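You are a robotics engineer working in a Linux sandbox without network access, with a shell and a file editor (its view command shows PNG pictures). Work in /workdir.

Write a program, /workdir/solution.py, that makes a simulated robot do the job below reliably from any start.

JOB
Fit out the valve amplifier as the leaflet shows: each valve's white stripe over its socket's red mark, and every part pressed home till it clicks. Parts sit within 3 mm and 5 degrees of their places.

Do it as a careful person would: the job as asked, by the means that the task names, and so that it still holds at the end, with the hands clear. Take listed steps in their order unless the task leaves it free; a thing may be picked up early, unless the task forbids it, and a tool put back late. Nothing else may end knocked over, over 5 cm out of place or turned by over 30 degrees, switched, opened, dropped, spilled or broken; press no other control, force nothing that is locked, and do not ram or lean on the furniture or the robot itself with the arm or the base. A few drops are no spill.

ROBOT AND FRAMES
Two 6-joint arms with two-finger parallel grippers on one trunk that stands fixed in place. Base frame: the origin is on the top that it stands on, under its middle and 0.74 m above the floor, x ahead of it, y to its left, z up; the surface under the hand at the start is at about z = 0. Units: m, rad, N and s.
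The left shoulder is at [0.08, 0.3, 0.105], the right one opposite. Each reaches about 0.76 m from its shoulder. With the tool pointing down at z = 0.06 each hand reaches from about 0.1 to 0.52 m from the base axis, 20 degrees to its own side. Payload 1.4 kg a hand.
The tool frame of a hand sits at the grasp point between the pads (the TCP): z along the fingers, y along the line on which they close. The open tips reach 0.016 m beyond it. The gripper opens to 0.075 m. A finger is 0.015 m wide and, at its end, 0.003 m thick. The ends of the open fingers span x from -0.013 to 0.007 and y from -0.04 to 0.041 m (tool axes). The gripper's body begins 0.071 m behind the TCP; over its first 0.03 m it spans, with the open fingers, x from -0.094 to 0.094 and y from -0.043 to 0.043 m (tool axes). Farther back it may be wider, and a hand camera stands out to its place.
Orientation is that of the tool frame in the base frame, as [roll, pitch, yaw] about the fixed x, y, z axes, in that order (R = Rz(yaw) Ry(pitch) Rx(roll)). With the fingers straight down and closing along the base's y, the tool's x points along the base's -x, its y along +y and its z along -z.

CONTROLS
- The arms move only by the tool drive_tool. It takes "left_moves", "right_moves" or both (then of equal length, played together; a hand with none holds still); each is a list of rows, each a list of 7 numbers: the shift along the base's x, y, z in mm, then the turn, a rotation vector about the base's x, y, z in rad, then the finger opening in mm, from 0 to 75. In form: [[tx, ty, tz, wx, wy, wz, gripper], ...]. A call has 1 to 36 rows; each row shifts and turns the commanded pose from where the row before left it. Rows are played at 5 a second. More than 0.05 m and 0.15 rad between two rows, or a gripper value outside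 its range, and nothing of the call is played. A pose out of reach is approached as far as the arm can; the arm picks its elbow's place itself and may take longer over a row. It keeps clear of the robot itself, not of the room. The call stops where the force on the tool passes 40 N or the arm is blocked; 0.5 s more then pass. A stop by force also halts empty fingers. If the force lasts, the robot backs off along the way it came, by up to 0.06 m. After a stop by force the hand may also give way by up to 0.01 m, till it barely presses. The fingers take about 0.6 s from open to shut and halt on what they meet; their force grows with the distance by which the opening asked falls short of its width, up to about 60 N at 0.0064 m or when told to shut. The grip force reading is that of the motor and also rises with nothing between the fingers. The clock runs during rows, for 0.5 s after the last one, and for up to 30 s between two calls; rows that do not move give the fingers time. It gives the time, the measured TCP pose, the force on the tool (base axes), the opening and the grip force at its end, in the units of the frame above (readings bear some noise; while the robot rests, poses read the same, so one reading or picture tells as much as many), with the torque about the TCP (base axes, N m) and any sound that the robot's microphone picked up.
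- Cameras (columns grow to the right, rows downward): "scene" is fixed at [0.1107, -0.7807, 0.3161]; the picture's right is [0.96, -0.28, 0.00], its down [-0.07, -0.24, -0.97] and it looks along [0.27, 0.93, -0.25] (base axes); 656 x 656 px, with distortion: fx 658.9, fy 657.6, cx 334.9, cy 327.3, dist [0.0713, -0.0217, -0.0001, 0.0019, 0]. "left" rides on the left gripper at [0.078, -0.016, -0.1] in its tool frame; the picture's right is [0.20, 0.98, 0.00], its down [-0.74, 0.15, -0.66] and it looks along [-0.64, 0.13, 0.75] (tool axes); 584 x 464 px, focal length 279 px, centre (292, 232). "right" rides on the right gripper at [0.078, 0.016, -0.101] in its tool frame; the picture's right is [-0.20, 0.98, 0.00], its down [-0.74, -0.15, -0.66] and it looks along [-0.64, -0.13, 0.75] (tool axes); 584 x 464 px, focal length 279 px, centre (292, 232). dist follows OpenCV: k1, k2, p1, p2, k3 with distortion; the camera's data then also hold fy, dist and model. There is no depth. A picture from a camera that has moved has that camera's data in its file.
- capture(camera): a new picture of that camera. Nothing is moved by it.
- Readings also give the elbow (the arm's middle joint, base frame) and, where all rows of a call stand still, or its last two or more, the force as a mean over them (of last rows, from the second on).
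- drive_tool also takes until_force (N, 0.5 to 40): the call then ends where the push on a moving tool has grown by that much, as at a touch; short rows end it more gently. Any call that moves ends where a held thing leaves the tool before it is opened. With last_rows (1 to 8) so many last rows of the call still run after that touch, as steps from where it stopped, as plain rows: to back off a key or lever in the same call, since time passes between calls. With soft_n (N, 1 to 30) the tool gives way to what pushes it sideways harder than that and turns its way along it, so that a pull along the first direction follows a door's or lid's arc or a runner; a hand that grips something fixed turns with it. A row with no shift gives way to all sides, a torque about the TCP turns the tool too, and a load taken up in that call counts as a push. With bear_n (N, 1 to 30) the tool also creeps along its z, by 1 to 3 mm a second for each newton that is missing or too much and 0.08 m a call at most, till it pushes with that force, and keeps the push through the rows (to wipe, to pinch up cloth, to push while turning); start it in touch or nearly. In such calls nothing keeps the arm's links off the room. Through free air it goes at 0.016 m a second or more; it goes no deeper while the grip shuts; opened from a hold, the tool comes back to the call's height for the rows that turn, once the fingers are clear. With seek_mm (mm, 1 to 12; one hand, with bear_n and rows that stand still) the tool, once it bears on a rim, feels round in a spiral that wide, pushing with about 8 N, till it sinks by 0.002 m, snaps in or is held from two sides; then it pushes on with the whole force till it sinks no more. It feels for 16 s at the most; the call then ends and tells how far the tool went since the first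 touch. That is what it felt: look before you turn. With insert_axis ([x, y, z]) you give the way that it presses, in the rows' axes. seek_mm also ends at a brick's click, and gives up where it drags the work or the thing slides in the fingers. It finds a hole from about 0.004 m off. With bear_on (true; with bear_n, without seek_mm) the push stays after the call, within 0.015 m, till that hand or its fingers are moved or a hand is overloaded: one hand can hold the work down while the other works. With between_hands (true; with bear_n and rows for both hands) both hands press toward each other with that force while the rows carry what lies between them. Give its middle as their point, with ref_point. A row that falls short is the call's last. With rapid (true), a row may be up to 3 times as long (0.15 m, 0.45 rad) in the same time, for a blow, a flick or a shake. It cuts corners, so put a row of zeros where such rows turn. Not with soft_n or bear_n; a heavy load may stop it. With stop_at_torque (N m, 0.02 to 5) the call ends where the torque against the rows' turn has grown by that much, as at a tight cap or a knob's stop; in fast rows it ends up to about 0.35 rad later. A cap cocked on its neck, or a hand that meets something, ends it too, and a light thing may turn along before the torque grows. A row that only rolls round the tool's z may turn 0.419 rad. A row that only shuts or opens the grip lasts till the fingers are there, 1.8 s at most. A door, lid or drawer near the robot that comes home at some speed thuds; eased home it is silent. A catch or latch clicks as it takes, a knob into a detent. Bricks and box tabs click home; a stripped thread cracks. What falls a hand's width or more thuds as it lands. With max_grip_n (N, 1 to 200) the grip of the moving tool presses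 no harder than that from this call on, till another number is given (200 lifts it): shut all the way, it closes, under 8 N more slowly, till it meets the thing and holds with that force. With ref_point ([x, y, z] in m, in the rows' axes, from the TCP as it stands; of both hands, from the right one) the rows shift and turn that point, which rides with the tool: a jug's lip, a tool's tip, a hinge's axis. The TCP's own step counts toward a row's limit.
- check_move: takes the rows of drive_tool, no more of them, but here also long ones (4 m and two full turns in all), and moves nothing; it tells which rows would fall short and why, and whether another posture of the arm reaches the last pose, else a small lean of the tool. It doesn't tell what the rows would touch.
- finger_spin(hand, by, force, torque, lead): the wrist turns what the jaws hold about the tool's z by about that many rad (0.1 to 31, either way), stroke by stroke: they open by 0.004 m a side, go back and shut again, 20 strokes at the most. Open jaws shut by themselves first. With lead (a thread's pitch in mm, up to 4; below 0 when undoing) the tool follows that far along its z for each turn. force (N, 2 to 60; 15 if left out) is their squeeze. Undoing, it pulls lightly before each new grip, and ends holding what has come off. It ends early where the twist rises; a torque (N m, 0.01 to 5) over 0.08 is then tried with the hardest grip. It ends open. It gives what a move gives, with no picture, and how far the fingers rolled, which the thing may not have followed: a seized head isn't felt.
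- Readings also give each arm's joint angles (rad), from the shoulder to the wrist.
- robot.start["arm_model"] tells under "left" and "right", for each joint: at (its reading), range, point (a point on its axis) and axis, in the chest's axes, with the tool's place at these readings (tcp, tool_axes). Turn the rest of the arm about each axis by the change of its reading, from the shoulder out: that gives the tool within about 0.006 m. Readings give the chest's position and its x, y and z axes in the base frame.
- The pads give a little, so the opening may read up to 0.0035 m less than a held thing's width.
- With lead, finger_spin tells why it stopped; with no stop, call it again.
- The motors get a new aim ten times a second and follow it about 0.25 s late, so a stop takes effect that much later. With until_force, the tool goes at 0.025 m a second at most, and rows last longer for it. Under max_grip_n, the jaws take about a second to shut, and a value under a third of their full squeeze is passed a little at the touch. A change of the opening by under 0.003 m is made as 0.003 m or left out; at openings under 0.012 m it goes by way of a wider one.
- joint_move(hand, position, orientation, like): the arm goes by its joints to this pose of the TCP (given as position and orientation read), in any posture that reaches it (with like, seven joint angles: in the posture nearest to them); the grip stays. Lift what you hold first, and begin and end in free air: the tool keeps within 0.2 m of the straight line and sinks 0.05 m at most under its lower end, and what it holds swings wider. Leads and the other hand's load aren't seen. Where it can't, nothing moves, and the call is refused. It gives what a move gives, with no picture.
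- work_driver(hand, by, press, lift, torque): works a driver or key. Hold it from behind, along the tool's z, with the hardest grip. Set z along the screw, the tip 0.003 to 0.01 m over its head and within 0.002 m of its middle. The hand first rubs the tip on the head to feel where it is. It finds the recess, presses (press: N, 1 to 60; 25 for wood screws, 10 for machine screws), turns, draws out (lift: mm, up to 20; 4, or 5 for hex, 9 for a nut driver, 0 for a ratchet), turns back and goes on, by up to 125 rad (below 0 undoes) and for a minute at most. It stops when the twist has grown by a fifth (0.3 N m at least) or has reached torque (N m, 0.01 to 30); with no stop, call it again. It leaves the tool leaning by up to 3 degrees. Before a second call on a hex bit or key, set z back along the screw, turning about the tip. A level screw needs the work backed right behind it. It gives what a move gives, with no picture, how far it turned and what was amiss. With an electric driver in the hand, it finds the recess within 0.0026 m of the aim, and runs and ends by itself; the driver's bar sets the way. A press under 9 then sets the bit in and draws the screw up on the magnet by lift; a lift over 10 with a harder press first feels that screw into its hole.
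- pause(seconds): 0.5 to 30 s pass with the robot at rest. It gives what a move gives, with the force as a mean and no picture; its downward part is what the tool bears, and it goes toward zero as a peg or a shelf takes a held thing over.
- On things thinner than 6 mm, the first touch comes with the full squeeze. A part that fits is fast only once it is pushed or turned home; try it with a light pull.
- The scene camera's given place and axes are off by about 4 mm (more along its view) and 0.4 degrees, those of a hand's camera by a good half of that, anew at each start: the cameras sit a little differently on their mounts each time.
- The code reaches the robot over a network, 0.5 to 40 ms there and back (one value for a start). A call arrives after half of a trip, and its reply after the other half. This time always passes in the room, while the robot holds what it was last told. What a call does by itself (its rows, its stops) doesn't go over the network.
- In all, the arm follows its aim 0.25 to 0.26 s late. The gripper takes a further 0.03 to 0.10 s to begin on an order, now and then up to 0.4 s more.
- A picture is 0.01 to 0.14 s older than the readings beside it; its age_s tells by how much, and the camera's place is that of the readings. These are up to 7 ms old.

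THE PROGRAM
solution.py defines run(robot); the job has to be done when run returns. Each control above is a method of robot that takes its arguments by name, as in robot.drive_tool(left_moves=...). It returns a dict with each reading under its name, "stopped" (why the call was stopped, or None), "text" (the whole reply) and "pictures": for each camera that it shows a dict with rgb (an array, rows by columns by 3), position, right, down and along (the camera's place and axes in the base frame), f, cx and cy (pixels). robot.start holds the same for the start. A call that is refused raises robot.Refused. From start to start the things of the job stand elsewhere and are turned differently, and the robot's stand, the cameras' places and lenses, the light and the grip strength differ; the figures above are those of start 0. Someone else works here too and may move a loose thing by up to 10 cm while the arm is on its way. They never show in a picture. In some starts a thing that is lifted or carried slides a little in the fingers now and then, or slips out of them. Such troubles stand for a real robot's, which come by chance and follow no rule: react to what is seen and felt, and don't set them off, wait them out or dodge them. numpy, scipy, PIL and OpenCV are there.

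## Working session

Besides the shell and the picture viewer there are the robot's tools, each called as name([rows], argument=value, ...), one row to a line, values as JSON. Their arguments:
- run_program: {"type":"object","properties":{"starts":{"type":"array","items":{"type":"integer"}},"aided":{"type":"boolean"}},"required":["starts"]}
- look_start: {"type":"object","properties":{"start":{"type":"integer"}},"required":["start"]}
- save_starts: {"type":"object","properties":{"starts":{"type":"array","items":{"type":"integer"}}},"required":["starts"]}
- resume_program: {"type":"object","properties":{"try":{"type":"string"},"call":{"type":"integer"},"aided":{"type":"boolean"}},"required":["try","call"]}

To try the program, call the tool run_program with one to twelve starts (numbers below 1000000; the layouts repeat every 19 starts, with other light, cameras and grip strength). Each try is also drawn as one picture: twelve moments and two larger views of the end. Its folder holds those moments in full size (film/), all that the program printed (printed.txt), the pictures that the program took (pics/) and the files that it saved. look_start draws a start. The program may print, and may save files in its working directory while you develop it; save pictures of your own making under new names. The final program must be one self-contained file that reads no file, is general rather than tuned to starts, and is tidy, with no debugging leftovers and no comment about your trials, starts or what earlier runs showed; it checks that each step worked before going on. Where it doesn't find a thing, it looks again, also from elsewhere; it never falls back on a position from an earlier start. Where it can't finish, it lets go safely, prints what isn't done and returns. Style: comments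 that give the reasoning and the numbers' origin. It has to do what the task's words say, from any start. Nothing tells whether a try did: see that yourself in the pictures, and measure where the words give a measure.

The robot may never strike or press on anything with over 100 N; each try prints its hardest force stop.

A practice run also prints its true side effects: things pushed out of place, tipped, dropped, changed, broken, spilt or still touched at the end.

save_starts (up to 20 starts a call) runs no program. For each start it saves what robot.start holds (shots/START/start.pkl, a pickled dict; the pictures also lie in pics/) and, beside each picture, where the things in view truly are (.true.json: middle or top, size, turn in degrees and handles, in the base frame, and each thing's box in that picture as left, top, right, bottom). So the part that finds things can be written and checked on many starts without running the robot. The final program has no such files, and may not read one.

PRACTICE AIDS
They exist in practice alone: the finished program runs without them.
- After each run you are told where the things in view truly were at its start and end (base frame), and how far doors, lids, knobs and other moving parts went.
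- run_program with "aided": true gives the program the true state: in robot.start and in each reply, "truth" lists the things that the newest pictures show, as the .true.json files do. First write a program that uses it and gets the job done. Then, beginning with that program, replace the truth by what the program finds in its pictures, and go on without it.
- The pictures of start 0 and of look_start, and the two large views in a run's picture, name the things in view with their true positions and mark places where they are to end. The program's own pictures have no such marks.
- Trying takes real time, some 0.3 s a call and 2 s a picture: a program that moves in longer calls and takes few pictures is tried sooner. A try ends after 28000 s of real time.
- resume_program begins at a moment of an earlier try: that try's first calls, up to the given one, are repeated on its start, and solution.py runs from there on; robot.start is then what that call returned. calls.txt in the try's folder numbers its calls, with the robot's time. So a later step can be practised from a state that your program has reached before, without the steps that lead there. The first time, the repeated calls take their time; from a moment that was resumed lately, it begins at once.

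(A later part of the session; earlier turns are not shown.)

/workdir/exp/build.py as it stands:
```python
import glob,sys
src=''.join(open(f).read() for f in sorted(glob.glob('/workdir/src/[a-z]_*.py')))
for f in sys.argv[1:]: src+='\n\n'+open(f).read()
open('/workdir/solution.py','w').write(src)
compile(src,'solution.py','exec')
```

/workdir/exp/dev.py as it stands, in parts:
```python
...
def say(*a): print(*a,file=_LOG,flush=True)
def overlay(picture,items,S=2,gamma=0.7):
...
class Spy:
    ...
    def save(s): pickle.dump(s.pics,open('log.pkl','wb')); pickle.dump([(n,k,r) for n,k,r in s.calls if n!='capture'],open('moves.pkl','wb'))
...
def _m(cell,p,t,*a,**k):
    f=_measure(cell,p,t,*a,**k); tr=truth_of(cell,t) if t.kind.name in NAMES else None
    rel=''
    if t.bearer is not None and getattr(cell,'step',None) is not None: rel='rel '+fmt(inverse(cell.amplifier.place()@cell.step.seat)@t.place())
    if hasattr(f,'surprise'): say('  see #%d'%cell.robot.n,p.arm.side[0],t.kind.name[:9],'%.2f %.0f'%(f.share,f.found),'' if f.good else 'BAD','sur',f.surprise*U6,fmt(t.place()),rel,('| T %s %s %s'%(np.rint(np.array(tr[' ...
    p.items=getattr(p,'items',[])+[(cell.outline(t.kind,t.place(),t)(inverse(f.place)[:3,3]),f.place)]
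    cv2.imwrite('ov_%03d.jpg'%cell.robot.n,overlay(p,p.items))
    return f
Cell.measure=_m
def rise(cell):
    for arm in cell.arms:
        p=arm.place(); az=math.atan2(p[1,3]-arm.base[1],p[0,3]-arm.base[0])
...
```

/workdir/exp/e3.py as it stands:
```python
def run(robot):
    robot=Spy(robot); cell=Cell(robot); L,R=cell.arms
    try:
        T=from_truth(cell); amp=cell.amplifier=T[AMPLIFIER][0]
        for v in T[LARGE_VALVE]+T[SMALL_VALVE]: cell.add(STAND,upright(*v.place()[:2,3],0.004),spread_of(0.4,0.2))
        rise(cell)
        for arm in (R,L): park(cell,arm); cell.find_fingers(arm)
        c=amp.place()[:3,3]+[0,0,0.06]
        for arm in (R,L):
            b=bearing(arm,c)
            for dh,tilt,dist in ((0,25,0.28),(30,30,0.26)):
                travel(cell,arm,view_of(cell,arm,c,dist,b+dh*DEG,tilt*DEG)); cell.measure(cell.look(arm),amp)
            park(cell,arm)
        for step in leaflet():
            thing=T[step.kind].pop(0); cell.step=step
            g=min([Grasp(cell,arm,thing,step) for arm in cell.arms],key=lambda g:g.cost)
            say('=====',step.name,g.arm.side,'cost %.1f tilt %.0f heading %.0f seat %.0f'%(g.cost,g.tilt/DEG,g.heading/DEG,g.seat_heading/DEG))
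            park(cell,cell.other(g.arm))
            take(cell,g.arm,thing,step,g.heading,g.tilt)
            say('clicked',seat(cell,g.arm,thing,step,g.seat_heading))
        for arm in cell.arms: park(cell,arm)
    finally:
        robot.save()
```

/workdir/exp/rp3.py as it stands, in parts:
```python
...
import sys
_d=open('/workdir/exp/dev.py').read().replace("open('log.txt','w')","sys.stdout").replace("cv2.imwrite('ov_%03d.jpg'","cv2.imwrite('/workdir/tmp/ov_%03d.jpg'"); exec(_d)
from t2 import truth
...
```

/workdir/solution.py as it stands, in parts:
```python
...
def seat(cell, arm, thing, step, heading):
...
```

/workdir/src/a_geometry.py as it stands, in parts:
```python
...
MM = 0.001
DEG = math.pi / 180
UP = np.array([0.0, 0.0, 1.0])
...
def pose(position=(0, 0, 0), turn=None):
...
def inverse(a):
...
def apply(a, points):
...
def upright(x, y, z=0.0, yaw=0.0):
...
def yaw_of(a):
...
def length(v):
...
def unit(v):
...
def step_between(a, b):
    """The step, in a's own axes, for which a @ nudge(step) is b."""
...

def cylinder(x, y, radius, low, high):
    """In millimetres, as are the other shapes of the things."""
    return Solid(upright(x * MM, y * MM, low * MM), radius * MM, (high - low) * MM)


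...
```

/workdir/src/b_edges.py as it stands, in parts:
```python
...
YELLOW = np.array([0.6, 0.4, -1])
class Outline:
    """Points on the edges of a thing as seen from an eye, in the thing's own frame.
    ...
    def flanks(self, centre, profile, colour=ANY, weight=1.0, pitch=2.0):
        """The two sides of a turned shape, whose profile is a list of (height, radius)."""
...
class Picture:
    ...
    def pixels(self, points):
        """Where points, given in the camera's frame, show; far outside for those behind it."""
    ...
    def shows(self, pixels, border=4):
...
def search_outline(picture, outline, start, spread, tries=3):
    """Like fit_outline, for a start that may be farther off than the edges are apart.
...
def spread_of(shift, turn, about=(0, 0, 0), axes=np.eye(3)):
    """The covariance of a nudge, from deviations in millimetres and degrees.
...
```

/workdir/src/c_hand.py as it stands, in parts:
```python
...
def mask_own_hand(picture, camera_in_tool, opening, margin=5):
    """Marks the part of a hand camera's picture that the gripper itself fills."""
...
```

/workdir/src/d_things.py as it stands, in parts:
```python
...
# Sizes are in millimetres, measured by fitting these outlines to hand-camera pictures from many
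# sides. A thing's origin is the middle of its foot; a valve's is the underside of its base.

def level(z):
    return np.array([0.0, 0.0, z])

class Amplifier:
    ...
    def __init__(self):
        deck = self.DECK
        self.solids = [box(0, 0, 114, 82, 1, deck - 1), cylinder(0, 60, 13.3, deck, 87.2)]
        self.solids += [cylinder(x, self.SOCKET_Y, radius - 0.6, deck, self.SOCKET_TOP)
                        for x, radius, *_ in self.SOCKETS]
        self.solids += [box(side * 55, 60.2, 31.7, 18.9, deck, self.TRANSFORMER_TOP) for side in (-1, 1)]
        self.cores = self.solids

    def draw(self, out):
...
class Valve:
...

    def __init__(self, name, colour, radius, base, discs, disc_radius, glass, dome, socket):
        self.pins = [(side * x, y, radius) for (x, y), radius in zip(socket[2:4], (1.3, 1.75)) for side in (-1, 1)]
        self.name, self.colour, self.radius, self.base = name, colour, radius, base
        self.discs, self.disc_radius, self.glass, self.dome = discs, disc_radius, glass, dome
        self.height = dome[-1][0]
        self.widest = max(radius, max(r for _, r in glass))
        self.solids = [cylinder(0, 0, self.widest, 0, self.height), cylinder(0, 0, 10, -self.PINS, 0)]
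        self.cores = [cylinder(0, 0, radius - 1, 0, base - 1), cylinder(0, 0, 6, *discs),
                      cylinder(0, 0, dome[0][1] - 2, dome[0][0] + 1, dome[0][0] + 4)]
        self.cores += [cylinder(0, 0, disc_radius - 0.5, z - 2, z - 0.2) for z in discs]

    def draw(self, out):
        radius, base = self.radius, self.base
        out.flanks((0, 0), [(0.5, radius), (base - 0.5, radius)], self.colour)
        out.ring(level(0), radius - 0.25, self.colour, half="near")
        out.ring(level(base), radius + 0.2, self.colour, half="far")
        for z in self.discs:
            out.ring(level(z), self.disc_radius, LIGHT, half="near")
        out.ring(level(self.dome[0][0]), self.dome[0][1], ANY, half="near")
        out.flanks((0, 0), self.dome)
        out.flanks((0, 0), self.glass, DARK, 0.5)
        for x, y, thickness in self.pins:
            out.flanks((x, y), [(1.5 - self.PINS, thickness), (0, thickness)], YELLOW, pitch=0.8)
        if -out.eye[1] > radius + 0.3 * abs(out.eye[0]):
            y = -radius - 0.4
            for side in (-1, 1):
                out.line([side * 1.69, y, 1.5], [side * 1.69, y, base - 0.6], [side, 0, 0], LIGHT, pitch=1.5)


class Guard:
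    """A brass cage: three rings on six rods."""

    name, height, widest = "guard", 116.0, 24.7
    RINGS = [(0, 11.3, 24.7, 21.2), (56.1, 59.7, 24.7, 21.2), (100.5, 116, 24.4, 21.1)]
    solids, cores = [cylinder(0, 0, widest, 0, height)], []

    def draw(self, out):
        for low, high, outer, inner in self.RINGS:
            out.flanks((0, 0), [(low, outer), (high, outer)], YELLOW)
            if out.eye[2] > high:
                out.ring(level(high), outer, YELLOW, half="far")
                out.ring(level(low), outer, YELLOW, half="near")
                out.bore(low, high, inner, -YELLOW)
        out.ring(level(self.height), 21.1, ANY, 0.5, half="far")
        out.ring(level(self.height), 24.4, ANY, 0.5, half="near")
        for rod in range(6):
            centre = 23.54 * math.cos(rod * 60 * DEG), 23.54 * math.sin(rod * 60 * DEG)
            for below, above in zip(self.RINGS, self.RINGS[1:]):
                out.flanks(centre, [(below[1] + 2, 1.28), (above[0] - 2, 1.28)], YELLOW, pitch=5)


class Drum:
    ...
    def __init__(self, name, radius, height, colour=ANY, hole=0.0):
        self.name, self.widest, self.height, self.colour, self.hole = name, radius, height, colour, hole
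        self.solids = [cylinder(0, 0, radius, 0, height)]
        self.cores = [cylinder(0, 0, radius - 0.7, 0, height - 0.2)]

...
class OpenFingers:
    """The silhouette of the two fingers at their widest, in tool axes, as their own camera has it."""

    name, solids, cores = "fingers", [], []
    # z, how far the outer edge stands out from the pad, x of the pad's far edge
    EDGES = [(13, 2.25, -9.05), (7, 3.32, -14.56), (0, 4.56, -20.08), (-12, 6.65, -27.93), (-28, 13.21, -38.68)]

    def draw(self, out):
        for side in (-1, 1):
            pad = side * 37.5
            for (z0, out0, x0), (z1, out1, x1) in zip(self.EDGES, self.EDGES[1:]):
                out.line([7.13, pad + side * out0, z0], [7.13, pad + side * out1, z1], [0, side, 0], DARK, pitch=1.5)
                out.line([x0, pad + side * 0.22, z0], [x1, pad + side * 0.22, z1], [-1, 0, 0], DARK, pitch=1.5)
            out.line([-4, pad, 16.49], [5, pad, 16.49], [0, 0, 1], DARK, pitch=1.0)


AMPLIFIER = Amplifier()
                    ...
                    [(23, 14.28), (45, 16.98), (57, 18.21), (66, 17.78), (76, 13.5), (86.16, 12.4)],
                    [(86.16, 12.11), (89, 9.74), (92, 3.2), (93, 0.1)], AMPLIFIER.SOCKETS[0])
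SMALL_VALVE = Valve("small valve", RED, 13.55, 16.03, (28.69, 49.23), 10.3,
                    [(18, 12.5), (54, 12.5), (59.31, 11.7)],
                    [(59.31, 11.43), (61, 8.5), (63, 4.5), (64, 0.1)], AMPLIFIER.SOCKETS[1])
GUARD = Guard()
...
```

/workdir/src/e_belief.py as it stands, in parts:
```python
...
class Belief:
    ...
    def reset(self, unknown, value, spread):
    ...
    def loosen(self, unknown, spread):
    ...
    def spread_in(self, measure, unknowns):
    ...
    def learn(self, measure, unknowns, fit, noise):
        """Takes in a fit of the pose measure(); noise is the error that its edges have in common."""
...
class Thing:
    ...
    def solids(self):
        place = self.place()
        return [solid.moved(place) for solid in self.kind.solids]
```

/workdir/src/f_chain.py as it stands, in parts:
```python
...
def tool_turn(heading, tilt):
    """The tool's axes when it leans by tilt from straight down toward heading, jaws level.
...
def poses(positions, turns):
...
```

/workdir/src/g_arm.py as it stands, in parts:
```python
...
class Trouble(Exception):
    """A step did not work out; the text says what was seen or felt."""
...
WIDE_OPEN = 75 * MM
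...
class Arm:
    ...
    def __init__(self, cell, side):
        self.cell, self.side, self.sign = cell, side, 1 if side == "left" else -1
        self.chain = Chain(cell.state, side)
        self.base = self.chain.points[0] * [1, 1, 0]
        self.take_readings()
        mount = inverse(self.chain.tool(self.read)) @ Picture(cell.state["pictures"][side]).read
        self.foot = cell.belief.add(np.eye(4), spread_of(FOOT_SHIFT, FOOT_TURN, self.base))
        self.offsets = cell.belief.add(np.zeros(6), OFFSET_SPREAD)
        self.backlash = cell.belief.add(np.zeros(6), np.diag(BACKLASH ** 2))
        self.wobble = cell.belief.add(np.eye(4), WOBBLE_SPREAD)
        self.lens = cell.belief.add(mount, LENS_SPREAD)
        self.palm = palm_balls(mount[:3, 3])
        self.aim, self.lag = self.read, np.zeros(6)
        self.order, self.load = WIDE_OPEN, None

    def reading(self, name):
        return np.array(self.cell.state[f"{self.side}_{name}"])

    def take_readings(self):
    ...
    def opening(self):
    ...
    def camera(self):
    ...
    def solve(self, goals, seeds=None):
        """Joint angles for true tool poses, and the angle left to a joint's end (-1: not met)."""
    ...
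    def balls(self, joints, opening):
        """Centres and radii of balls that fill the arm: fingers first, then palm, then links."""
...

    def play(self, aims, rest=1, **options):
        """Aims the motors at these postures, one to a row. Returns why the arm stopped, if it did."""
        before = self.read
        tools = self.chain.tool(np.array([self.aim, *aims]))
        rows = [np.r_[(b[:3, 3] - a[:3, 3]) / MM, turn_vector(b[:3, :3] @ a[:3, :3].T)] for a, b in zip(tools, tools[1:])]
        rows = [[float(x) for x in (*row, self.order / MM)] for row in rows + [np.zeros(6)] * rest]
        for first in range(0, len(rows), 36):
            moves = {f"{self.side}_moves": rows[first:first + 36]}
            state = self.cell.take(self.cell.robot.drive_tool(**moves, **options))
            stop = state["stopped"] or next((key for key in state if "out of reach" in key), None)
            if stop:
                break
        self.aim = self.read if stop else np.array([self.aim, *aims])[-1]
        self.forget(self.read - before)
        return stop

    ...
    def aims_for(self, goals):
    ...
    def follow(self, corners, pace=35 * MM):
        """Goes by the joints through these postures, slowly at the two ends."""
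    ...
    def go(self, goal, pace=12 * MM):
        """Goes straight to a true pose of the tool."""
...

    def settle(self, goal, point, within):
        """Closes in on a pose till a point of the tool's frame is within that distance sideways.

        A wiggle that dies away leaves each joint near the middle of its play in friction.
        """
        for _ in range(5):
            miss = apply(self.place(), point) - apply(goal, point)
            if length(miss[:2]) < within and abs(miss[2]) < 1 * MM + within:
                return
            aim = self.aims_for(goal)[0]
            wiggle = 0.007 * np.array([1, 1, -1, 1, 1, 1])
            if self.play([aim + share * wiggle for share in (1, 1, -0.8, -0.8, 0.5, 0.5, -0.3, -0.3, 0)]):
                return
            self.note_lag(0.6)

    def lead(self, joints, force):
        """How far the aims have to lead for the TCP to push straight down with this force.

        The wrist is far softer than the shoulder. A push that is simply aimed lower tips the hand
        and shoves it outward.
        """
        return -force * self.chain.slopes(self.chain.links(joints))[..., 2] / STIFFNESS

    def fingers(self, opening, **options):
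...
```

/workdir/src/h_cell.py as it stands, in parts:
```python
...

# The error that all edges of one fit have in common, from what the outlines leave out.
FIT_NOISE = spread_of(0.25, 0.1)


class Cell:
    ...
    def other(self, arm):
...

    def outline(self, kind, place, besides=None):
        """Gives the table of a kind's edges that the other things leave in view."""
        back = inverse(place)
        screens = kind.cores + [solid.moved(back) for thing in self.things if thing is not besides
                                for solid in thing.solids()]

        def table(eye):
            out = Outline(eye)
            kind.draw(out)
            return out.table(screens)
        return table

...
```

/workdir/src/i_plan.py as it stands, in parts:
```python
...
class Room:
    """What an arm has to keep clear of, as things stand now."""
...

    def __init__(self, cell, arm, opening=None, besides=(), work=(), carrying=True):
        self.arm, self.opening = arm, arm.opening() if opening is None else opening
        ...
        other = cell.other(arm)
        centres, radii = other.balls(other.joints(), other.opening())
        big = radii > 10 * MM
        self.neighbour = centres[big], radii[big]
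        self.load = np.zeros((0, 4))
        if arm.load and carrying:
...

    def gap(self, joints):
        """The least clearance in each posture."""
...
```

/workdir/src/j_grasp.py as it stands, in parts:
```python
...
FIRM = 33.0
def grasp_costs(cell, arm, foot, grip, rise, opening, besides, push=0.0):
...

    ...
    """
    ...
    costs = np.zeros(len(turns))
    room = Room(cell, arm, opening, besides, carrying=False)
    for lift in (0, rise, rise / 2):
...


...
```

View /workdir/tmp/a.png

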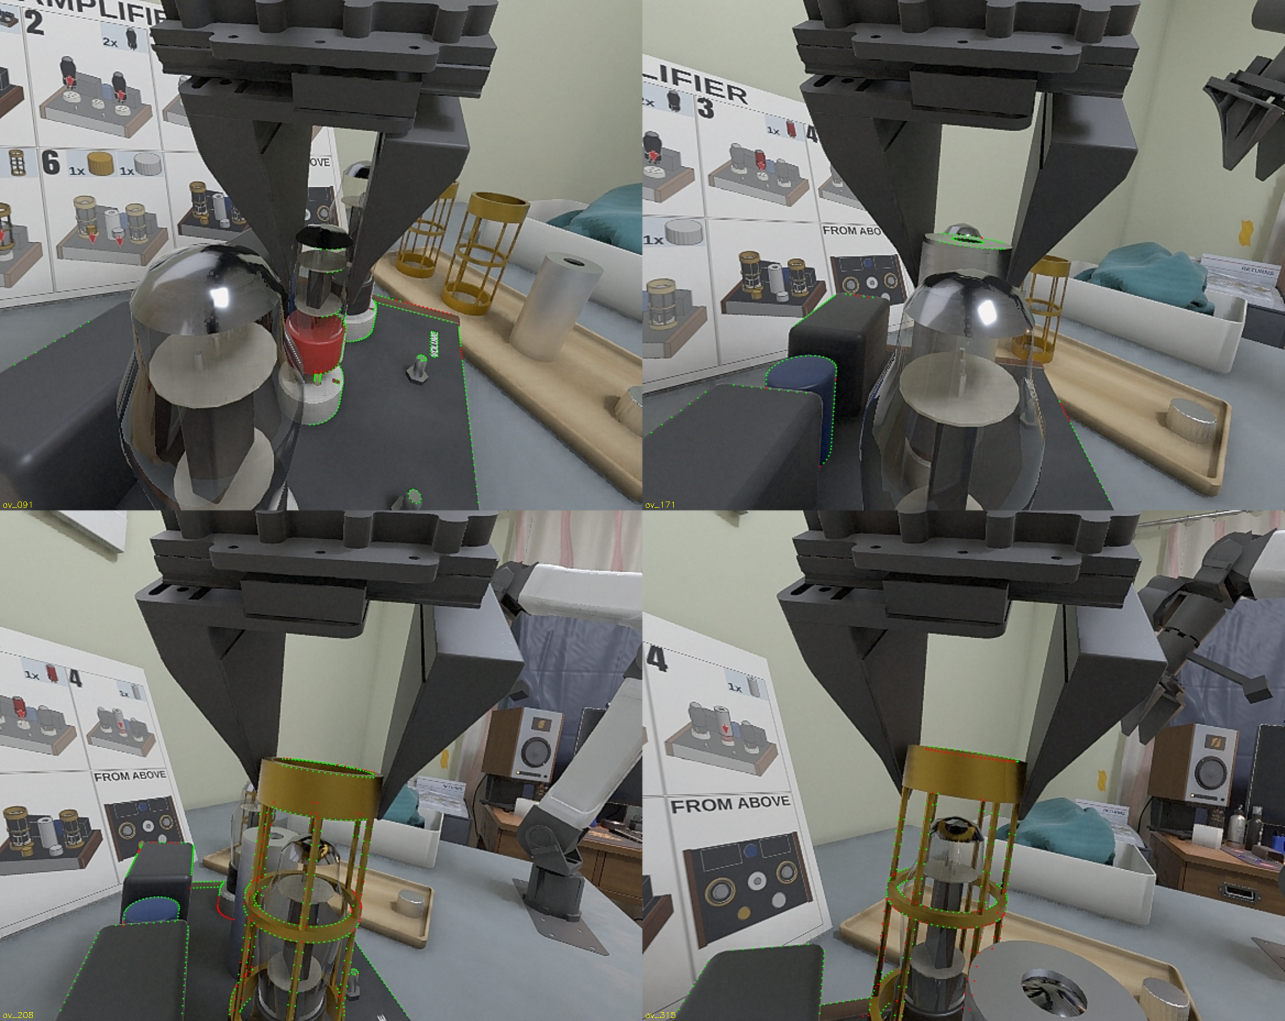

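```bash
cd /workdir && python3 - <<'EOF'
p='src/a_geometry.py'; s=open(p).read()
s=s.replace('''def cylinder(x, y''','''class Balls:
    """Something of an awkward shape, such as an arm, filled with balls."""

    def __init__(self, centres, radii):
        self.centres, self.radii = centres, radii

    def moved(self, by):
        return Balls(apply(by, self.centres), self.radii)

    def hides(self, eye, points):
        ray, ahead = points - eye, self.centres - eye
        reach = length(ray)
        along = np.clip(ahead @ (ray / reach[:, None]).T, 0, reach)
        aside = (ahead ** 2).sum(1)[:, None] - 2 * along * (ahead @ (ray / reach[:, None]).T) + along ** 2
        return (aside < self.radii[:, None] ** 2).any(0)


def cylinder(x, y''')
open(p,'w').write(s)

p='src/d_things.py'; s=open(p).read()
s=s.replace('''# sides. A thing's origin is the middle of its foot; a valve's is the underside of its base.
''','''# sides. A thing's origin is the middle of its foot; a valve's is the underside of its base.
# Its solids are what a hand keeps clear of, its screens what hides other things from a camera,
# and its cores what hides its own edges.
''')
s=s.replace("        self.cores = self.solids\n","        self.screens = self.cores = self.solids\n")
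s=s.replace(", glass, dome, socket):\n        self.pins = [(side * x, y, radius) for (x, y), radius in zip(socket[2:4], (1.3, 1.75)) for side in (-1, 1)]\n",", glass, dome):\n")
s=s.replace("for z in discs]\n","for z in discs]\n        self.screens = self.cores\n")
s=s.replace('''        for x, y, thickness in self.pins:
            out.flanks((x, y), [(1.5 - self.PINS, thickness), (0, thickness)], YELLOW, pitch=0.8)
''','')
s=s.replace(", AMPLIFIER.SOCKETS[0])",")").replace(", AMPLIFIER.SOCKETS[1])",")")
s=s.replace("    solids, cores = [cylinder(0, 0, widest, 0, height)], []\n","    solids, cores = [cylinder(0, 0, widest, 0, height)], []\n    screens = [cylinder(0, 0, outer, low, high) for low, high, outer, _ in RINGS]\n")
s=s.replace("        self.solids = [cylinder(0, 0, radius, 0, height)]\n","        self.solids = self.screens = [cylinder(0, 0, radius, 0, height)]\n")
s=s.replace('''    name, solids, cores = "fingers", [], []
''','')
open(p,'w').write(s)

p='src/e_belief.py'; s=open(p).read()
s=s.replace('''        return [solid.moved(place) for solid in self.kind.solids]
''','''        return [solid.moved(place) for solid in self.kind.solids]

    def screens(self):
        place = self.place()
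        return [solid.moved(place) for solid in self.kind.screens]
''')
open(p,'w').write(s)

p='src/g_arm.py'; s=open(p).read()
i=s.index("    def settle("); j=s.index("    def lead(")
s=s[:i]+'''    def settle(self, goal, point, within):
        """Goes to a pose till a point of the tool's frame is within that distance of it sideways.

        Each move ends about 0.7 mm off by chance, so a few tries do more than fine corrections.
        """
        for _ in range(5):
            stop = self.go(goal)
            miss = apply(self.place(), point) - apply(goal, point)
            if stop or (length(miss[:2]) < within and abs(miss[2]) < 2 * within):
                break
        return stop

'''+s[j:]
s=s.replace('''        mount = inverse(self.chain.tool(self.read)) @ Picture(cell.state["pictures"][side]).read
''','''        self.blank = Picture(cell.state["pictures"][side])
        mount = inverse(self.chain.tool(self.read)) @ self.blank.read
        mask_own_hand(self.blank, mount, 0.0)
''')
s=s.replace('''    def play(self''','''    def shape(self):
        return Balls(*self.balls(self.joints(), self.opening()))

    def play(self''')
open(p,'w').write(s)

p='src/h_cell.py'; s=open(p).read()
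i=s.index("    def outline(")
s=s[:i]+'''    def outline(self, kind, place, arm, besides=None):
        """Gives the table of a kind's edges that the other things and the other arm leave in view."""
        screens = [screen for thing in self.things if thing is not besides for screen in thing.screens()]
        screens = kind.cores + [screen.moved(inverse(place)) for screen in screens + [self.other(arm).shape()]]

        def table(eye):
            out = Outline(eye)
            kind.draw(out)
            return out.table(screens)
        return table

    def measure(self, picture, thing, least=0.45):
        """Fits a thing near where it is expected, and learns from it if enough of it shows."""
        arm = picture.arm
        unknowns = list(dict.fromkeys(arm.unknowns() + [arm.lens] + thing.unknowns()))

        def seen():
            return inverse(arm.camera()) @ thing.place()
        spread = 2 * self.belief.spread_in(seen, unknowns) + spread_of(1.0, 0.5)
        fit = search_outline(picture, self.outline(thing.kind, thing.place(), arm, thing), seen(), spread)
        fit.surprise = step_between(seen(), fit.place)
        fit.good = fit.share >= least and fit.found >= 25
        if fit.good:
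            self.belief.learn(seen, unknowns, fit, fit_noise(fit.place))
        return fit

    def observe(self, arm, things):
        picture = self.look(arm)
        return {thing: self.measure(picture, thing) for thing in things}
'''
s=s.replace('''# The error that all edges of one fit have in common, from what the outlines leave out.
FIT_NOISE = spread_of(0.25, 0.1)
''','''def fit_noise(place):
    """The error that all edges of one fit have in common, from what the outlines leave out.

    An outline that is a little too wide or too narrow shifts the thing along the line of sight.
    """
    sight = np.r_[inverse(place)[:3, 3], 0, 0, 0]
    return spread_of(np.array([0.2, 0.2, 0.3]), 0.15) + 0.004 ** 2 * np.outer(sight, sight)
''')
open(p,'w').write(s)

p='exp/dev.py'; s=open(p).read()
s=s.replace("cell.outline(t.kind,t.place(),t)","cell.outline(t.kind,t.place(),p.arm,t)")
s=s.replace("    if hasattr(f,'surprise'): say(","    if f.found>0: say(")
open(p,'w').write(s)
EOF
cat > src/j_views.py <<'EOF'


# ---------------------------------------------------------------- where to look from

def bearing(arm, point):
    return math.atan2(point[1] - arm.base[1], point[0] - arm.base[0])


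def view_poses(arm, target, distances):
    """Tool poses from which the target shows in the part of the picture that the hand leaves free."""
    heading, tilt, distance, aside = (grid.ravel() for grid in np.meshgrid(
        bearing(arm, target) + np.arange(-90, 91, 15) * DEG, np.arange(-10, 45, 13) * DEG, distances, [-0.45, 0, 0.45]))
    sight = unit(np.c_[aside, np.full(len(aside), -0.35), np.ones(len(aside))])
    turns = tool_turn(heading, tilt)
    return poses(target - (turns @ apply(arm.lens.value, distance[:, None] * sight)[..., None])[..., 0], turns)


def in_view(arm, tool, outline, place):
    """The rows of a thing's outline that the arm's camera would show with the tool at that pose."""
    seen = inverse(tool @ arm.lens.value) @ place
    table = outline(inverse(seen)[:3, 3])
    return table[arm.blank.shows(arm.blank.pixels(apply(seen, table[:, :3])))]


def side_view(cell, arm, thing, place, postures):
    """The pose from which an arm best watches the other, in these postures, bring a thing to place.

    Good is a near view of much of the thing's foot and of the amplifier, across the line of sight
    of the camera on the working hand. None, if there is no room for the arm.
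    """
    worker, amplifier, target = cell.other(arm), cell.amplifier, place[:3, 3]
    tools = view_poses(arm, target, [0.19, 0.24, 0.30])
    joints, slack = arm.solve(tools)
    free = np.flatnonzero(slack > 0.1)
    free = free[Room(cell, arm, 0.0, work=[target], postures=postures).gap(joints[free]) > 25 * MM]
    hand = Balls(*worker.balls(postures[-1], worker.opening())).moved(inverse(place))
    outlines = cell.outline(thing.kind, place, arm, thing), cell.outline(AMPLIFIER, amplifier.place(), arm, amplifier)
    first_eye = apply(inverse(place), (worker.tool(postures[-1]) @ worker.lens.value)[:3, 3])

    def worth(tool):
        eye = apply(inverse(place), (tool @ arm.lens.value)[:3, 3])
        rows = in_view(arm, tool, outlines[0], place)
        rows = rows[~hand.hides(eye, rows[:, :3])]
        foot = rows[:, 9] @ np.exp(-rows[:, 2] / (40 * MM)) + 0.1
        ground = in_view(arm, tool, outlines[1], amplifier.place())[:, 9].sum() + 0.1
        across = 1.3 - (unit(eye[:2]) @ unit(first_eye[:2])) ** 2
        stripe = isinstance(thing.kind, Valve) and unit(eye[:2])[1] < -0.5
        return across * (1 + stripe) / (1 / foot + 3 / ground) / length(eye)
    return max(tools[np.random.default_rng(0).permutation(free)[:70]], key=worth, default=None)
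EOF
python3 - <<'EOF'
p='/workdir/src/i_plan.py'; s=open(p).read()
s=s.replace("work=(), carrying=True):","work=(), carrying=True, postures=()):")
s=s.replace('''        centres, radii = other.balls(other.joints(), other.opening())
        big = radii > 10 * MM
        self.neighbour = centres[big], radii[big]
''','''        centres, radii = other.balls(np.array([other.joints(), *postures]), other.opening())
        big = radii > 10 * MM
        self.neighbour = centres[:, big].reshape(-1, 3), np.tile(radii[big], len(centres))
''')
open(p,'w').write(s)
EOF
cat > src/k_task.py <<'EOF'


# ---------------------------------------------------------------- taking and seating a part

GRIP_FORCE = 45.0
# The links bend under a push, so the readings then put the tool this much too low (m/N).
BEND = 0.2 * MM


def heading_of(tool):
    return math.atan2(-tool[0, 1], tool[1, 1])


def raised(place, by):
    return pose(by * UP) @ place


def travel(cell, arm, goal, margin=15 * MM):
    joints, slack = arm.solve(goal)
    room = Room(cell, arm, work=[arm.place()[:3, 3], goal[:3, 3]])
    route = room.route(arm.joints(), joints[0], margin) if slack[0] > 0 else None
    if route is None:
        raise Trouble(f"the {arm.side} arm has no free way")
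    stop = arm.follow(route)
    if stop:
        raise Trouble(stop)


def park(cell, arm):
    """Puts an arm high up on its own side, out of the other's way."""
    goal = pose(arm.base + [0.2, 0.1 * arm.sign, 0.27], tool_turn(25 * DEG * arm.sign, 30 * DEG))
    if length(arm.place()[:3, 3] - goal[:3, 3]) > 20 * MM:
        travel(cell, arm, goal)


def in_hand_spread(thing, shift, turn):
    """Deviations in tool axes, about the TCP."""
    tool = inverse(thing.own.value)
    return spread_of(np.array(shift), np.array(turn), tool[:3, 3], tool[:3, :3])


def take(cell, arm, thing, step, heading, tilt):
    def hold(lift):
        return pose(thing.place()[:3, 3] + (step.grip + lift) * UP, tool_turn(heading, tilt))
    above = (thing.kind.height + 30) * MM - step.grip
    arm.order = step.opening
    travel(cell, arm, hold(above))
    if not cell.measure(cell.look(arm), thing).good:
        raise Trouble(f"the {step.name} is not where it was")
    arm.go(hold(above - 10 * MM))
    arm.go(hold(8 * MM))
    cell.measure(cell.look(arm), thing)
    arm.settle(hold(0), np.zeros(3), 1.2 * MM)
    own = inverse(arm.place()) @ thing.place()
    arm.fingers(0, max_grip_n=GRIP_FORCE)
    # The pads centre the part between them.
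    own[1, 3] -= apply(own, step.grip * UP)[1]
    thing.bearer, thing.own.value, arm.load = arm, own, thing
    cell.belief.reset(thing.own, own, in_hand_spread(thing, (1.5, 0.6, 1.5), (2.5, 2.5, 1.0)))
    arm.go(raised(arm.place(), 30 * MM))
    cell.measure(cell.look(arm), thing)


class Seating:
    """Brings the part in an arm's hand home, watched by both hands' cameras."""

    def __init__(self, cell, arm, step, heading):
        self.cell, self.arm, self.step, self.heading = cell, arm, step, heading
        self.thing, self.eyes = arm.load, [arm]

    def place(self, height, shift=(0, 0)):
        """The part's pose at a height above its seat."""
        yaw = 0.0 if self.step.keyed else self.heading - heading_of(inverse(self.thing.own.value))
        return self.cell.amplifier.place() @ self.step.seat @ upright(*shift, height, yaw)

    def goal(self, height, shift=(0, 0)):
        return self.place(height, shift) @ inverse(self.thing.own.value)

    def offset(self):
        """Where the part's foot is, from its seat."""
        return (inverse(self.cell.amplifier.place() @ self.step.seat) @ self.thing.place())[:3, 3]

    def look(self, play):
        cell = self.cell
        cell.belief.loosen(self.thing.own, play ** 2 * in_hand_spread(self.thing, (1, 0.2, 1), (1, 2, 1)))
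        fitted = [thing for thing in cell.things if thing.bearer is cell.amplifier]
        for arm in self.eyes:
            cell.observe(arm, [cell.amplifier] + fitted + [self.thing])

    def call_helper(self):
        helper, step = self.cell.other(self.arm), self.step
        heights = step.clear + 30 * MM, 0.0, step.mouth + 4 * MM
        postures = self.arm.solve(np.array([self.goal(height) for height in heights]), self.arm.joints())[0]
        view = side_view(self.cell, helper, self.thing, self.place(heights[-1]), postures)
        if view is not None:
            helper.order = 0.0
            travel(self.cell, helper, view)
            self.eyes.append(helper)

    def push(self, start, force, rows):
        """Pushes straight down with this force, below the motors' tool pose start."""
        arm = self.arm
        sunk = arm.chain.tool(arm.read)[2, 3] - start[2, 3]
        joints = arm.chain.solve(raised(start, sunk), arm.read)[0][0]
        return arm.play(np.linspace(arm.aim, joints + arm.lag + arm.lead(joints, force), rows + 1)[1:], rest=2)

    def ease_off(self, start):
        self.push(start, 0.0, 7)
        self.arm.play(np.linspace(self.arm.aim, self.arm.read, 3)[1:])

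    def enter(self):
        """Sets the part down on its mouth, again and again, till it sinks in.

        Dragging it about would only bend the soft wrist. Each landing is a little off by chance,
        and what the landings have in common is trimmed away.
        """
        arm, mouth, trim = self.arm, self.step.mouth, np.zeros(2)
        for attempt in range(20):
            if attempt % 4 == 0:
                arm.go(self.goal(mouth + 5 * MM, trim), pace=6 * MM)
                self.look(0.4)
            spot = 0.8 * MM * (attempt > 5) * np.array([math.cos(2.4 * attempt), math.sin(2.4 * attempt)])
            aims = arm.aims_for([self.goal(mouth + z * MM, spot + trim) for z in (5, 5, 3.5, 2, 0.5, -1)])
            aims = np.vstack([np.linspace(arm.aim, aims[0], 4)[1:-1], aims, aims[-1] + arm.lead(arm.read, 1.0)])
            arm.play(aims)
            landing, start = self.offset(), arm.chain.tool(arm.read)
            self.push(start, 7.0, 4)
            depth = mouth - self.offset()[2] - 7.0 * BEND
            say('   peck',attempt,'spot',spot*1e3,'trim',trim*1e3,'landed',(landing-mouth*UP)*1e3,'depth %.1f'%(depth*1e3))
            if depth > 2.2 * MM:
                return start
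            trim -= 0.5 * (landing[:2] - spot)
        raise Trouble(f"the {self.step.name} does not find its way in")

    def press(self, start):
        """Pushes harder step by step till the part clicks, then eases off."""
        for force in np.arange(12.0, FIRM, 4):
            if self.cell.state.get("heard"):
                break
            if self.push(start, force, 3):
                break
        clicked = bool(self.cell.state.get("heard"))
        self.ease_off(start)
        return clicked

    def run(self):
        cell, arm, thing, step = self.cell, self.arm, self.thing, self.step
        travel(cell, arm, self.goal(step.clear + 20 * MM))
        self.call_helper()
        self.look(1.0)
        arm.settle(self.goal(step.clear + 8 * MM), thing.own.value[:3, 3], 1.2 * MM)
        clicked = self.press(self.enter())
        self.look(0.5)
        arm.fingers(step.release)
        yaw = yaw_of(inverse(cell.amplifier.place()) @ thing.place())
        arm.load, thing.bearer = None, cell.amplifier
        cell.belief.reset(thing.own, step.seat @ upright(0, 0, 0, yaw), spread_of(0.3, np.array([0.4, 0.4, 2])))
        arm.go(raised(arm.place(), (thing.kind.height + 30) * MM - step.grip))
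        return clicked
EOF
sed -i "s/say('clicked',seat(cell,g.arm,thing,step,g.seat_heading))/say('clicked',Seating(cell,g.arm,step,g.seat_heading).run())/" exp/e3.py
sed -i '/^def bearing(arm,p)/d' exp/dev.py
python3 - <<'EOF'
p='/workdir/exp/dev.py'; s=open(p).read()
s=s.replace("if t.bearer is not None and getattr(cell,'step',None) is not None:","if isinstance(t.bearer,Arm) and getattr(cell,'step',None) is not None:")
s=s.replace("    cv2.imwrite('ov_%03d.jpg'%cell.robot.n,overlay(p,p.items))\n","    if getattr(cell,'shown',None) is not None and cell.shown[1] is not p: flush(cell)\n    cell.shown=(cell.robot.n,p)\n")
s=s.replace("Cell.measure=_m","Cell.measure=_m\ndef flush(cell):\n    n,p=cell.shown; cv2.imwrite('ov_%03d.jpg'%n,overlay(p,p.items))")
open(p,'w').write(s)
p='/workdir/exp/e3.py'; s=open(p).read()
s=s.replace("        robot.save()","        robot.save(); flush(cell)")
open(p,'w').write(s)
EOF
python3 exp/build.py exp/dev.py exp/e3.py
```

```text
(no output)
```

run_program(starts=[10], aided=true)

```text
start 10: the program crashed; ended at 238 s after 151 calls; force stops 0; side effects: none; picture: runs/015_start10/film.png
truly, at the start (base frame, m): valve amplifier middle [0.325, 0.083, 0.048], turned -45.0 degrees; large valve middle [0.446, 0.391, 0.059], turned -81.0 degrees; large valve middle [0.376, 0.38, 0.059], turned -81.0 degrees; small valve middle [0.307, 0.369, 0.044], turned -81.0 degrees; shield can middle [0.325, -0.145, 0.047], turned -90.0 degrees; valve guard middle [0.48, -0.145, 0.062], turned -90.0 degrees; valve guard middle [0.4, -0.145, 0.062], turned -90.0 degrees; volume knob middle [0.245, -0.142, 0.014], turned -107.0 degrees; balance knob middle [0.233, 0.356, 0.014], turned -81.0 degrees; valve tray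 middle [0.342, 0.374, 0.01], turned -81.0 degrees; teal t-shirt middle [0.369, -0.432, 0.05], its own corners (two of the hem, then the upper outer ends) [[0.326, -0.53, 0.006], [0.345, -0.498, 0.005], [0.409, -0.528, 0.035], [0.394, -0.528, 0.008]], the middle of its top edge [0.391, -0.373, 0.083], 12% lying open; washing basket middle [0.375, -0.428, 0.035], turned 180.0 degrees; guard tray middle [0.37, -0.145, 0.007], turned -90.0 degrees; amplifier leaflet middle [0.625, 0.13, 0.133], turned -90.0 degrees
truly, at the end (base frame, m): valve amplifier middle [0.325, 0.083, 0.048], turned -45.0 degrees; large valve middle [0.37, 0.032, 0.102], turned -45.0 degrees; large valve middle [0.274, 0.128, 0.102], turned -45.0 degrees; small valve middle [0.322, 0.08, 0.087], turned -45.0 degrees; shield can middle [0.325, -0.145, 0.047], turned -90.0 degrees; valve guard middle [0.48, -0.145, 0.062], turned -90.0 degrees; valve guard middle [0.4, -0.145, 0.062], turned -90.0 degrees; volume knob middle [0.245, -0.142, 0.014], turned -107.0 degrees; balance knob middle [0.233, 0.356, 0.014], turned -81.0 degrees; teal t-shirt middle [0.369, -0.432, 0.05], its own corners (two of the hem, then the upper outer ends) [[0.326, -0.53, 0.006], [0.345, -0.498, 0.005], [0.409, -0.528, 0.035], [0.394, -0.528, 0.008]], the middle of its top edge [0.391, -0.373, 0.083], 12% lying open; washing basket middle [0.375, -0.428, 0.035], turned 180.0 degrees; guard tray middle [0.37, -0.145, 0.007], turned -90.0 degrees; amplifier leaflet middle [0.625, 0.13, 0.133], turned -90.0 degrees; valve tray middle [0.342, 0.374, 0.01], turned -81.0 degrees
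Traceback (most recent call last):
  File "solution.py", line 1517, in run
    take(cell,g.arm,thing,step,g.heading,g.tilt)
    ~~~~^^^^^^^^^^^^^^^^^^^^^^^^^^^^^^^^^^^^^^^^
  File "solution.py", line 1315, in take
    travel(cell, arm, hold(above))
    ~~~~~~^^^^^^^^^^^^^^^^^^^^^^^^
  File "solution.py", line 1291, in travel
    raise Trouble(f"the {arm.side} arm has no free way")
<run_path>.Trouble: the left arm has no free way
```

```bash
cd /workdir && grep -v "amplifier" runs/015_start10/log.txt | sed 's/sur \[[^]]*\]//' | grep "rel\|peck\|===\|click\|heard" | cut -c1-170; tail -22 runs/015_start10/log.txt | grep "^  #" | cut -c1-120; ls runs/015_start10 | grep ov_ | tr '\n' ' '
```

```text
===== first large valve left cost 0.0 tilt 35 heading -21 seat 60
  see #25 l large val 0.81 119   [372.6 378.8  42.2] y-80.7 l0.7 rel [-108.1  246.3  -19.6] y-35.6 l0.7 | T [373. 379.  28. 135.] -81.0 1
  see #27 l large val 0.62 91   [275.6 128.   99.7] y-44.8 l0.7 rel [ 1.3  0.8 37.8] y0.2 l0.7 | T [275. 128.  85. 193.] -46.0 1
  see #34 l large val 0.70 104   [273.  127.1  80.7] y-44.9 l0.4 rel [ 0.2 -1.7 18.8] y0.1 l0.4 | T [273. 127.  66. 174.] -46.0 1
   peck 0 spot [0. 0.] trim [0. 0.] landed [ 1.4 -1.2  0.6] depth -1.7
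   peck 1 spot [-0.  0.] trim [-0.7  0.6] landed [ 0.4  0.1 -1.7] depth 1.1
   peck 2 spot [ 0. -0.] trim [-0.9  0.5] landed [-0.3  0.9 -1.3] depth 1.5
   peck 3 spot [0. 0.] trim [-0.8  0.1] landed [-0.3  0.7 -2. ] depth 2.2
  see #44 l large val 0.68 99   [274.5 129.5  77.7] y-44.7 l0.1 rel [-0.5  1.1 15.8] y0.3 l0.1 | T [275. 129.  63. 171.] -46.0 1
   peck 4 spot [-0. -0.] trim [-0.6 -0.3] landed [-0.2  1.1 -1.6] depth 1.8
   peck 5 spot [ 0. -0.] trim [-0.5 -0.8] landed [-0.1 -0.1  0.2] depth -1.5
   peck 6 spot [-0.2  0.8] trim [-0.5 -0.8] landed [ 1.9 -0.2  0.2] depth -1.5
   peck 7 spot [-0.4 -0.7] trim [-1.6 -0.3] landed [-0.8 -0.1  0.5] depth -1.3
  see #54 l large val 0.67 99   [273.9 128.2  81.4] y-45.5 l0.4 rel [ 0.  -0.3 19.5] y-0.4 l0.4 | T [274. 128.  67. 174.] -46.0 1
   peck 8 spot [0.8 0.3] trim [-1.4 -0.6] landed [ 0.  -1.6  0.5] depth -1.6
   peck 9 spot [-0.7  0.3] trim [-1.   0.3] landed [ 0.  -0.7 -0.3] depth 1.0
   peck 10 spot [ 0.3 -0.7] trim [-1.4  0.8] landed [-0.7  0.7 -0.9] depth 1.6
   peck 11 spot [0.2 0.8] trim [-0.9  0.1] landed [ 0.1  0.9 -2. ] depth 2.2
  see #64 l large val 0.67 99   [274.5 129.2  78.7] y-45.3 l0.2 rel [-0.2  0.9 16.8] y-0.3 l0.2 | T [275. 129.  64. 172.] -46.0 1
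   peck 12 spot [-0.7 -0.4] trim [-0.8  0. ] landed [-0.   0.7 -0.7] depth 1.6
   peck 13 spot [ 0.8 -0.2] trim [-1.2 -0.5] landed [ 0.2  0.  -1.9] depth 2.6
  #72 l 5 [277.2 139.  112.9] F [ 0.1 -1.  20.1] w35.7 {'heard': 'snap'}
  see #75 l large val 0.74 109   [274.3 128.5  62.1] y-44.9 l0.3 rel [0.1 0.3 0.2] y0.1 l0.3 | T [275. 128.  48. 155.] -45.0 0
clicked True
===== second large valve left cost 0.0 tilt 30 heading -41 seat 40
  see #87 l large val 0.83 121   [445.2 390.8  42.3] y-80.1 l0.2 rel [-201.8  306.1  -19.4] y-34.8 l0.2 | T [445. 391.  28. 135.] -81.0 0
  see #90 l large val 0.74 107   [371.8  34.3  97.1] y-46.3 l0.5 rel [-0.4  2.9 35.1] y-1.1 l0.5 | T [372.  34.  82. 190.] -46.0 1
  see #91 r large val 0.73 94   [371.8  34.4  97.1] y-46.3 l0.7 rel [-0.6  2.9 35.2] y-1.1 l0.7 | T [372.  34.  82. 190.] -46.0 1
  see #97 l large val 0.79 115   [370.   32.8  77.5] y-45.0 l0.6 rel [-0.7  0.4 15.6] y0.2 l0.6 | T [370.  32.  63. 170.] -45.0 1
  see #98 r large val 0.52 67   [370.2  32.8  77.1] y-45.3 l0.6 rel [-0.6  0.6 15.2] y-0.1 l0.6 | T [370.  32.  63. 170.] -45.0 1
   peck 0 spot [0. 0.] trim [0. 0.] landed [ 0.2  0.4 -1.4] depth 1.6
   peck 1 spot [-0.  0.] trim [-0.1 -0.2] landed [ 0.2  0.4 -1.7] depth 2.5
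  #106 l 5 [370.7  42.4 111.2] F [-0.7  0.6 21.5] w35.4 {'heard': 'snap'}
  see #109 l large val 0.84 122   [370.4  31.9  62.2] y-45.3 l0.3 rel [0.2 0.2 0.3] y-0.1 l0.3 | T [370.  32.  48. 155.] -45.0 0
  see #110 r large val 0.62 78   [370.3  32.   62.2] y-45.2 l0.3 rel [0.  0.2 0.3] y-0.0 l0.3 | T [370.  32.  48. 155.] -45.0 0
clicked True
===== small valve left cost 0.6 tilt 25 heading -71 seat 10
  see #122 l small val 0.66 53   [305.2 367.7  43.8] y-80.9 l1.0 rel [-216.2  190.4  -18.2] y-35.7 l1.1 | T [306. 368.  30. 108.] -81.0 0
  see #125 l small val 0.87 70   [324.5  82.3  97.9] y-45.1 l0.4 rel [ 0.1  3.1 36. ] y0.2 l0.4 | T [325.  82.  83. 161.] -45.0 1
  see #126 r small val 0.88 87   [324.6  82.3  97.7] y-45.1 l0.4 rel [ 0.2  3.1 35.9] y0.1 l0.4 | T [325.  82.  83. 161.] -45.0 1
  see #133 l small val 0.74 60   [322.5  81.7  82.2] y-45.2 l0.2 rel [-0.9  1.3 20.4] y0.1 l0.2 | T [323.  82.  67. 146.] -45.0 1
  see #134 r small val 0.85 84   [322.5  81.8  82.2] y-45.1 l0.3 rel [-1.   1.3 20.3] y0.1 l0.3 | T [323.  82.  67. 146.] -45.0 1
   peck 0 spot [0. 0.] trim [0. 0.] landed [ 0.2  1.2 -1.1] depth 1.8
   peck 1 spot [-0.  0.] trim [-0.1 -0.6] landed [-0.3  1.  -1.6] depth 2.0
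   peck 2 spot [ 0. -0.] trim [ 0.1 -1.1] landed [ 0.1  0.3 -1.9] depth 2.6
  #144 l 5 [322.1  90.  101. ] F [-1.6  0.2 19.8] w24.1 {'heard': 'snap'}
  see #147 l small val 0.75 61   [322.6  80.2  62.7] y-44.8 l0.9 rel [0.3 0.3 0.8] y0.4 l0.9 | T [322.  80.  48. 126.] -45.0 0
  see #148 r small val 0.77 74   [322.7  80.2  62.7] y-44.9 l0.8 rel [0.3 0.3 0.9] y0.4 l0.9 | T [322.  80.  48. 126.] -45.0 0
clicked True
===== shield can left cost inf tilt -20 heading -90 seat 0
  #139 l 10 [323.1  85.9 116.1] F [-0.2  0.  -0.3] w24.1 
  #140 l 6 [323.   86.8 113.5] F [ 1.  -0.4  4.5] w24.1 
  #141 l 5 [323.   87.5 109. ] F [ 1.7 -1.9  9. ] w24.1 
  #142 l 5 [323.2  88.3 107.3] F [-0.3 -0.1 14.2] w24.1 
  #143 l 5 [322.9  89.3 106.2] F [-1.   0.1 18.1] w24.1 
  #144 l 5 [322.1  90.  101. ] F [-1.6  0.2 19.8] w24.1 {'heard': 'snap'}
  #145 l 9 [322.5  86.2 104.4] F [ 0.1 -0.3 -0.2] w24.1 
  #146 l 3 [322.8  86.3 104.5] F [ 0.   0.9 -2.9] w24.1 
  #149 l 2 [322.9  86.1 104.8] F [-1.3  0.9 -1.2] w36.0 
  #150 l 5 [324.8  84.9 153.6] F [-1.9  1.4 -1.2] w36.0 
  #151 r 15 [ 262.2 -400.4  268.3] F [ 0.4  0.6 -0.5] w0.0 
ov_008.jpg ov_010.jpg ov_013.jpg ov_015.jpg ov_018.jpg ov_021.jpg ov_025.jpg ov_027.jpg ov_034.jpg ov_044.jpg ov_054.jpg ov_064.jpg ov_075.jpg ov_079.jpg ov_082.jpg ov_087.jpg ov_090.jpg ov_091.jpg ov_097.jpg ov_098.jpg ov_109.jpg ov_110.jpg ov_115.jpg ov_118.jpg ov_122.jpg ov_125.jpg ov_126.jpg ov_133.jpg ov_134.jpg ov_147.jpg ov_148.jpg 
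```

```bash
cd /workdir && python3 - <<'EOF'
p='/workdir/src/i_plan.py'; s=open(p).read()
s=s.replace("carrying=True, postures=()):","carrying=True, postures=None):")
s=s.replace('''        centres, radii = other.balls(np.array([other.joints(), *postures]), other.opening())
''','''        centres, radii = other.balls(np.array([other.joints()] if postures is None else postures), other.opening())
''')
open(p,'w').write(s)
p='/workdir/src/j_grasp.py'; s=open(p).read()
s=s.replace("room = Room(cell, arm, opening, besides, carrying=False)","room = Room(cell, arm, opening, besides, carrying=False, postures=cell.other(arm).parked)")
open(p,'w').write(s)
p='/workdir/src/g_arm.py'; s=open(p).read()
s=s.replace('''        self.order, self.load = WIDE_OPEN, None
''','''        self.order, self.load = WIDE_OPEN, None
        # High up on its own side, out of the other's way.
        self.parking = pose(self.base + [0.2, 0.1 * self.sign, 0.27], tool_turn(25 * DEG * self.sign, 30 * DEG))
        self.parked = self.solve(self.parking)[0]
''')
open(p,'w').write(s)
p='/workdir/src/k_task.py'; s=open(p).read()
i=s.index("def park("); j=s.index("def in_hand_spread")
s=s[:i]+'''def park(cell, arm):
    if length(arm.place()[:3, 3] - arm.parking[:3, 3]) > 30 * MM:
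        travel(cell, arm, arm.parking)


'''+s[j:]
s=s.replace('''# The links bend under a push, so the readings then put the tool this much too low (m/N).
BEND = 0.2 * MM
''','')
s=s.replace("depth = mouth - self.offset()[2] - 7.0 * BEND","depth = mouth - self.offset()[2]").replace("if depth > 2.2 * MM:","if depth > 1.8 * MM:")
open(p,'w').write(s)
EOF
python3 exp/build.py exp/dev.py exp/e3.py; cat > exp/show.sh <<'EOF'
#!/bin/bash
# brief view of a run's log
sed 's/sur \[[^]]*\]//' /workdir/runs/$1*/log.txt | grep -v "amplifier" | grep "${2:-rel\|peck\|===\|click\|heard\|stopped\|BAD}" | cut -c1-${3:-170}
EOF
chmod +x exp/show.sh
```

```text
(no output)
```

run_program(starts=[10], aided=true)

```text
start 10: the program crashed; ended at 375 s after 258 calls; force stops 0; side effects: none; picture: runs/016_start10/film.png
truly, at the start (base frame, m): valve amplifier middle [0.325, 0.083, 0.048], turned -45.0 degrees; large valve middle [0.446, 0.391, 0.059], turned -81.0 degrees; large valve middle [0.376, 0.38, 0.059], turned -81.0 degrees; small valve middle [0.307, 0.369, 0.044], turned -81.0 degrees; shield can middle [0.325, -0.145, 0.047], turned -90.0 degrees; valve guard middle [0.48, -0.145, 0.062], turned -90.0 degrees; valve guard middle [0.4, -0.145, 0.062], turned -90.0 degrees; volume knob middle [0.245, -0.142, 0.014], turned -107.0 degrees; balance knob middle [0.233, 0.356, 0.014], turned -81.0 degrees; valve tray middle [0.342, 0.374, 0.01], turned -81.0 degrees; teal t-shirt middle [0.369, -0.432, 0.05], its own corners (two of the hem, then the upper outer ends) [[0.326, -0.53, 0.006], [0.345, -0.498, 0.005], [0.409, -0.528, 0.035], [0.394, -0.528, 0.008]], the middle of its top edge [0.391, -0.373, 0.083], 12% lying open; washing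 basket middle [0.375, -0.428, 0.035], turned 180.0 degrees; guard tray middle [0.37, -0.145, 0.007], turned -90.0 degrees; amplifier leaflet middle [0.625, 0.13, 0.133], turned -90.0 degrees
truly, at the end (base frame, m): valve amplifier middle [0.325, 0.083, 0.048], turned -45.0 degrees; large valve middle [0.37, 0.032, 0.102], turned -45.0 degrees; large valve middle [0.274, 0.129, 0.102], turned -45.0 degrees; small valve middle [0.323, 0.08, 0.087], turned -45.0 degrees; shield can middle [0.322, 0.08, 0.089], turned -15.0 degrees; valve guard middle [0.37, 0.032, 0.104], turned -24.0 degrees; valve guard middle [0.274, 0.128, 0.104], turned -14.0 degrees; volume knob middle [0.311, 0.018, 0.059], turned -65.0 degrees; balance knob middle [0.263, 0.074, 0.067], turned -136.0 degrees; guard tray middle [0.37, -0.145, 0.007], turned -90.0 degrees; teal t-shirt middle [0.369, -0.432, 0.05], its own corners (two of the hem, then the upper outer ends) [[0.326, -0.53, 0.006], [0.345, -0.498, 0.005], [0.409, -0.528, 0.035], [0.394, -0.528, 0.008]], the middle of its top edge [0.391, -0.373, 0.083], 12% lying open; washing basket middle [0.375, -0.428, 0.035], turned 180.0 degrees; amplifier leaflet middle [0.625, 0.13, 0.133], turned -90.0 degrees; valve tray middle [0.342, 0.374, 0.01], turned -81.0 degrees
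Traceback (most recent call last):
  File "solution.py", line 1518, in run
    for arm in cell.arms: park(cell,arm)
                          ~~~~^^^^^^^^^^
  File "solution.py", line 1300, in park
    travel(cell, arm, arm.parking)
    ~~~~~~^^^^^^^^^^^^^^^^^^^^^^^^
  File "solution.py", line 1292, in travel
    raise Trouble(f"the {arm.side} arm has no free way")
<run_path>.Trouble: the left arm has no free way
```

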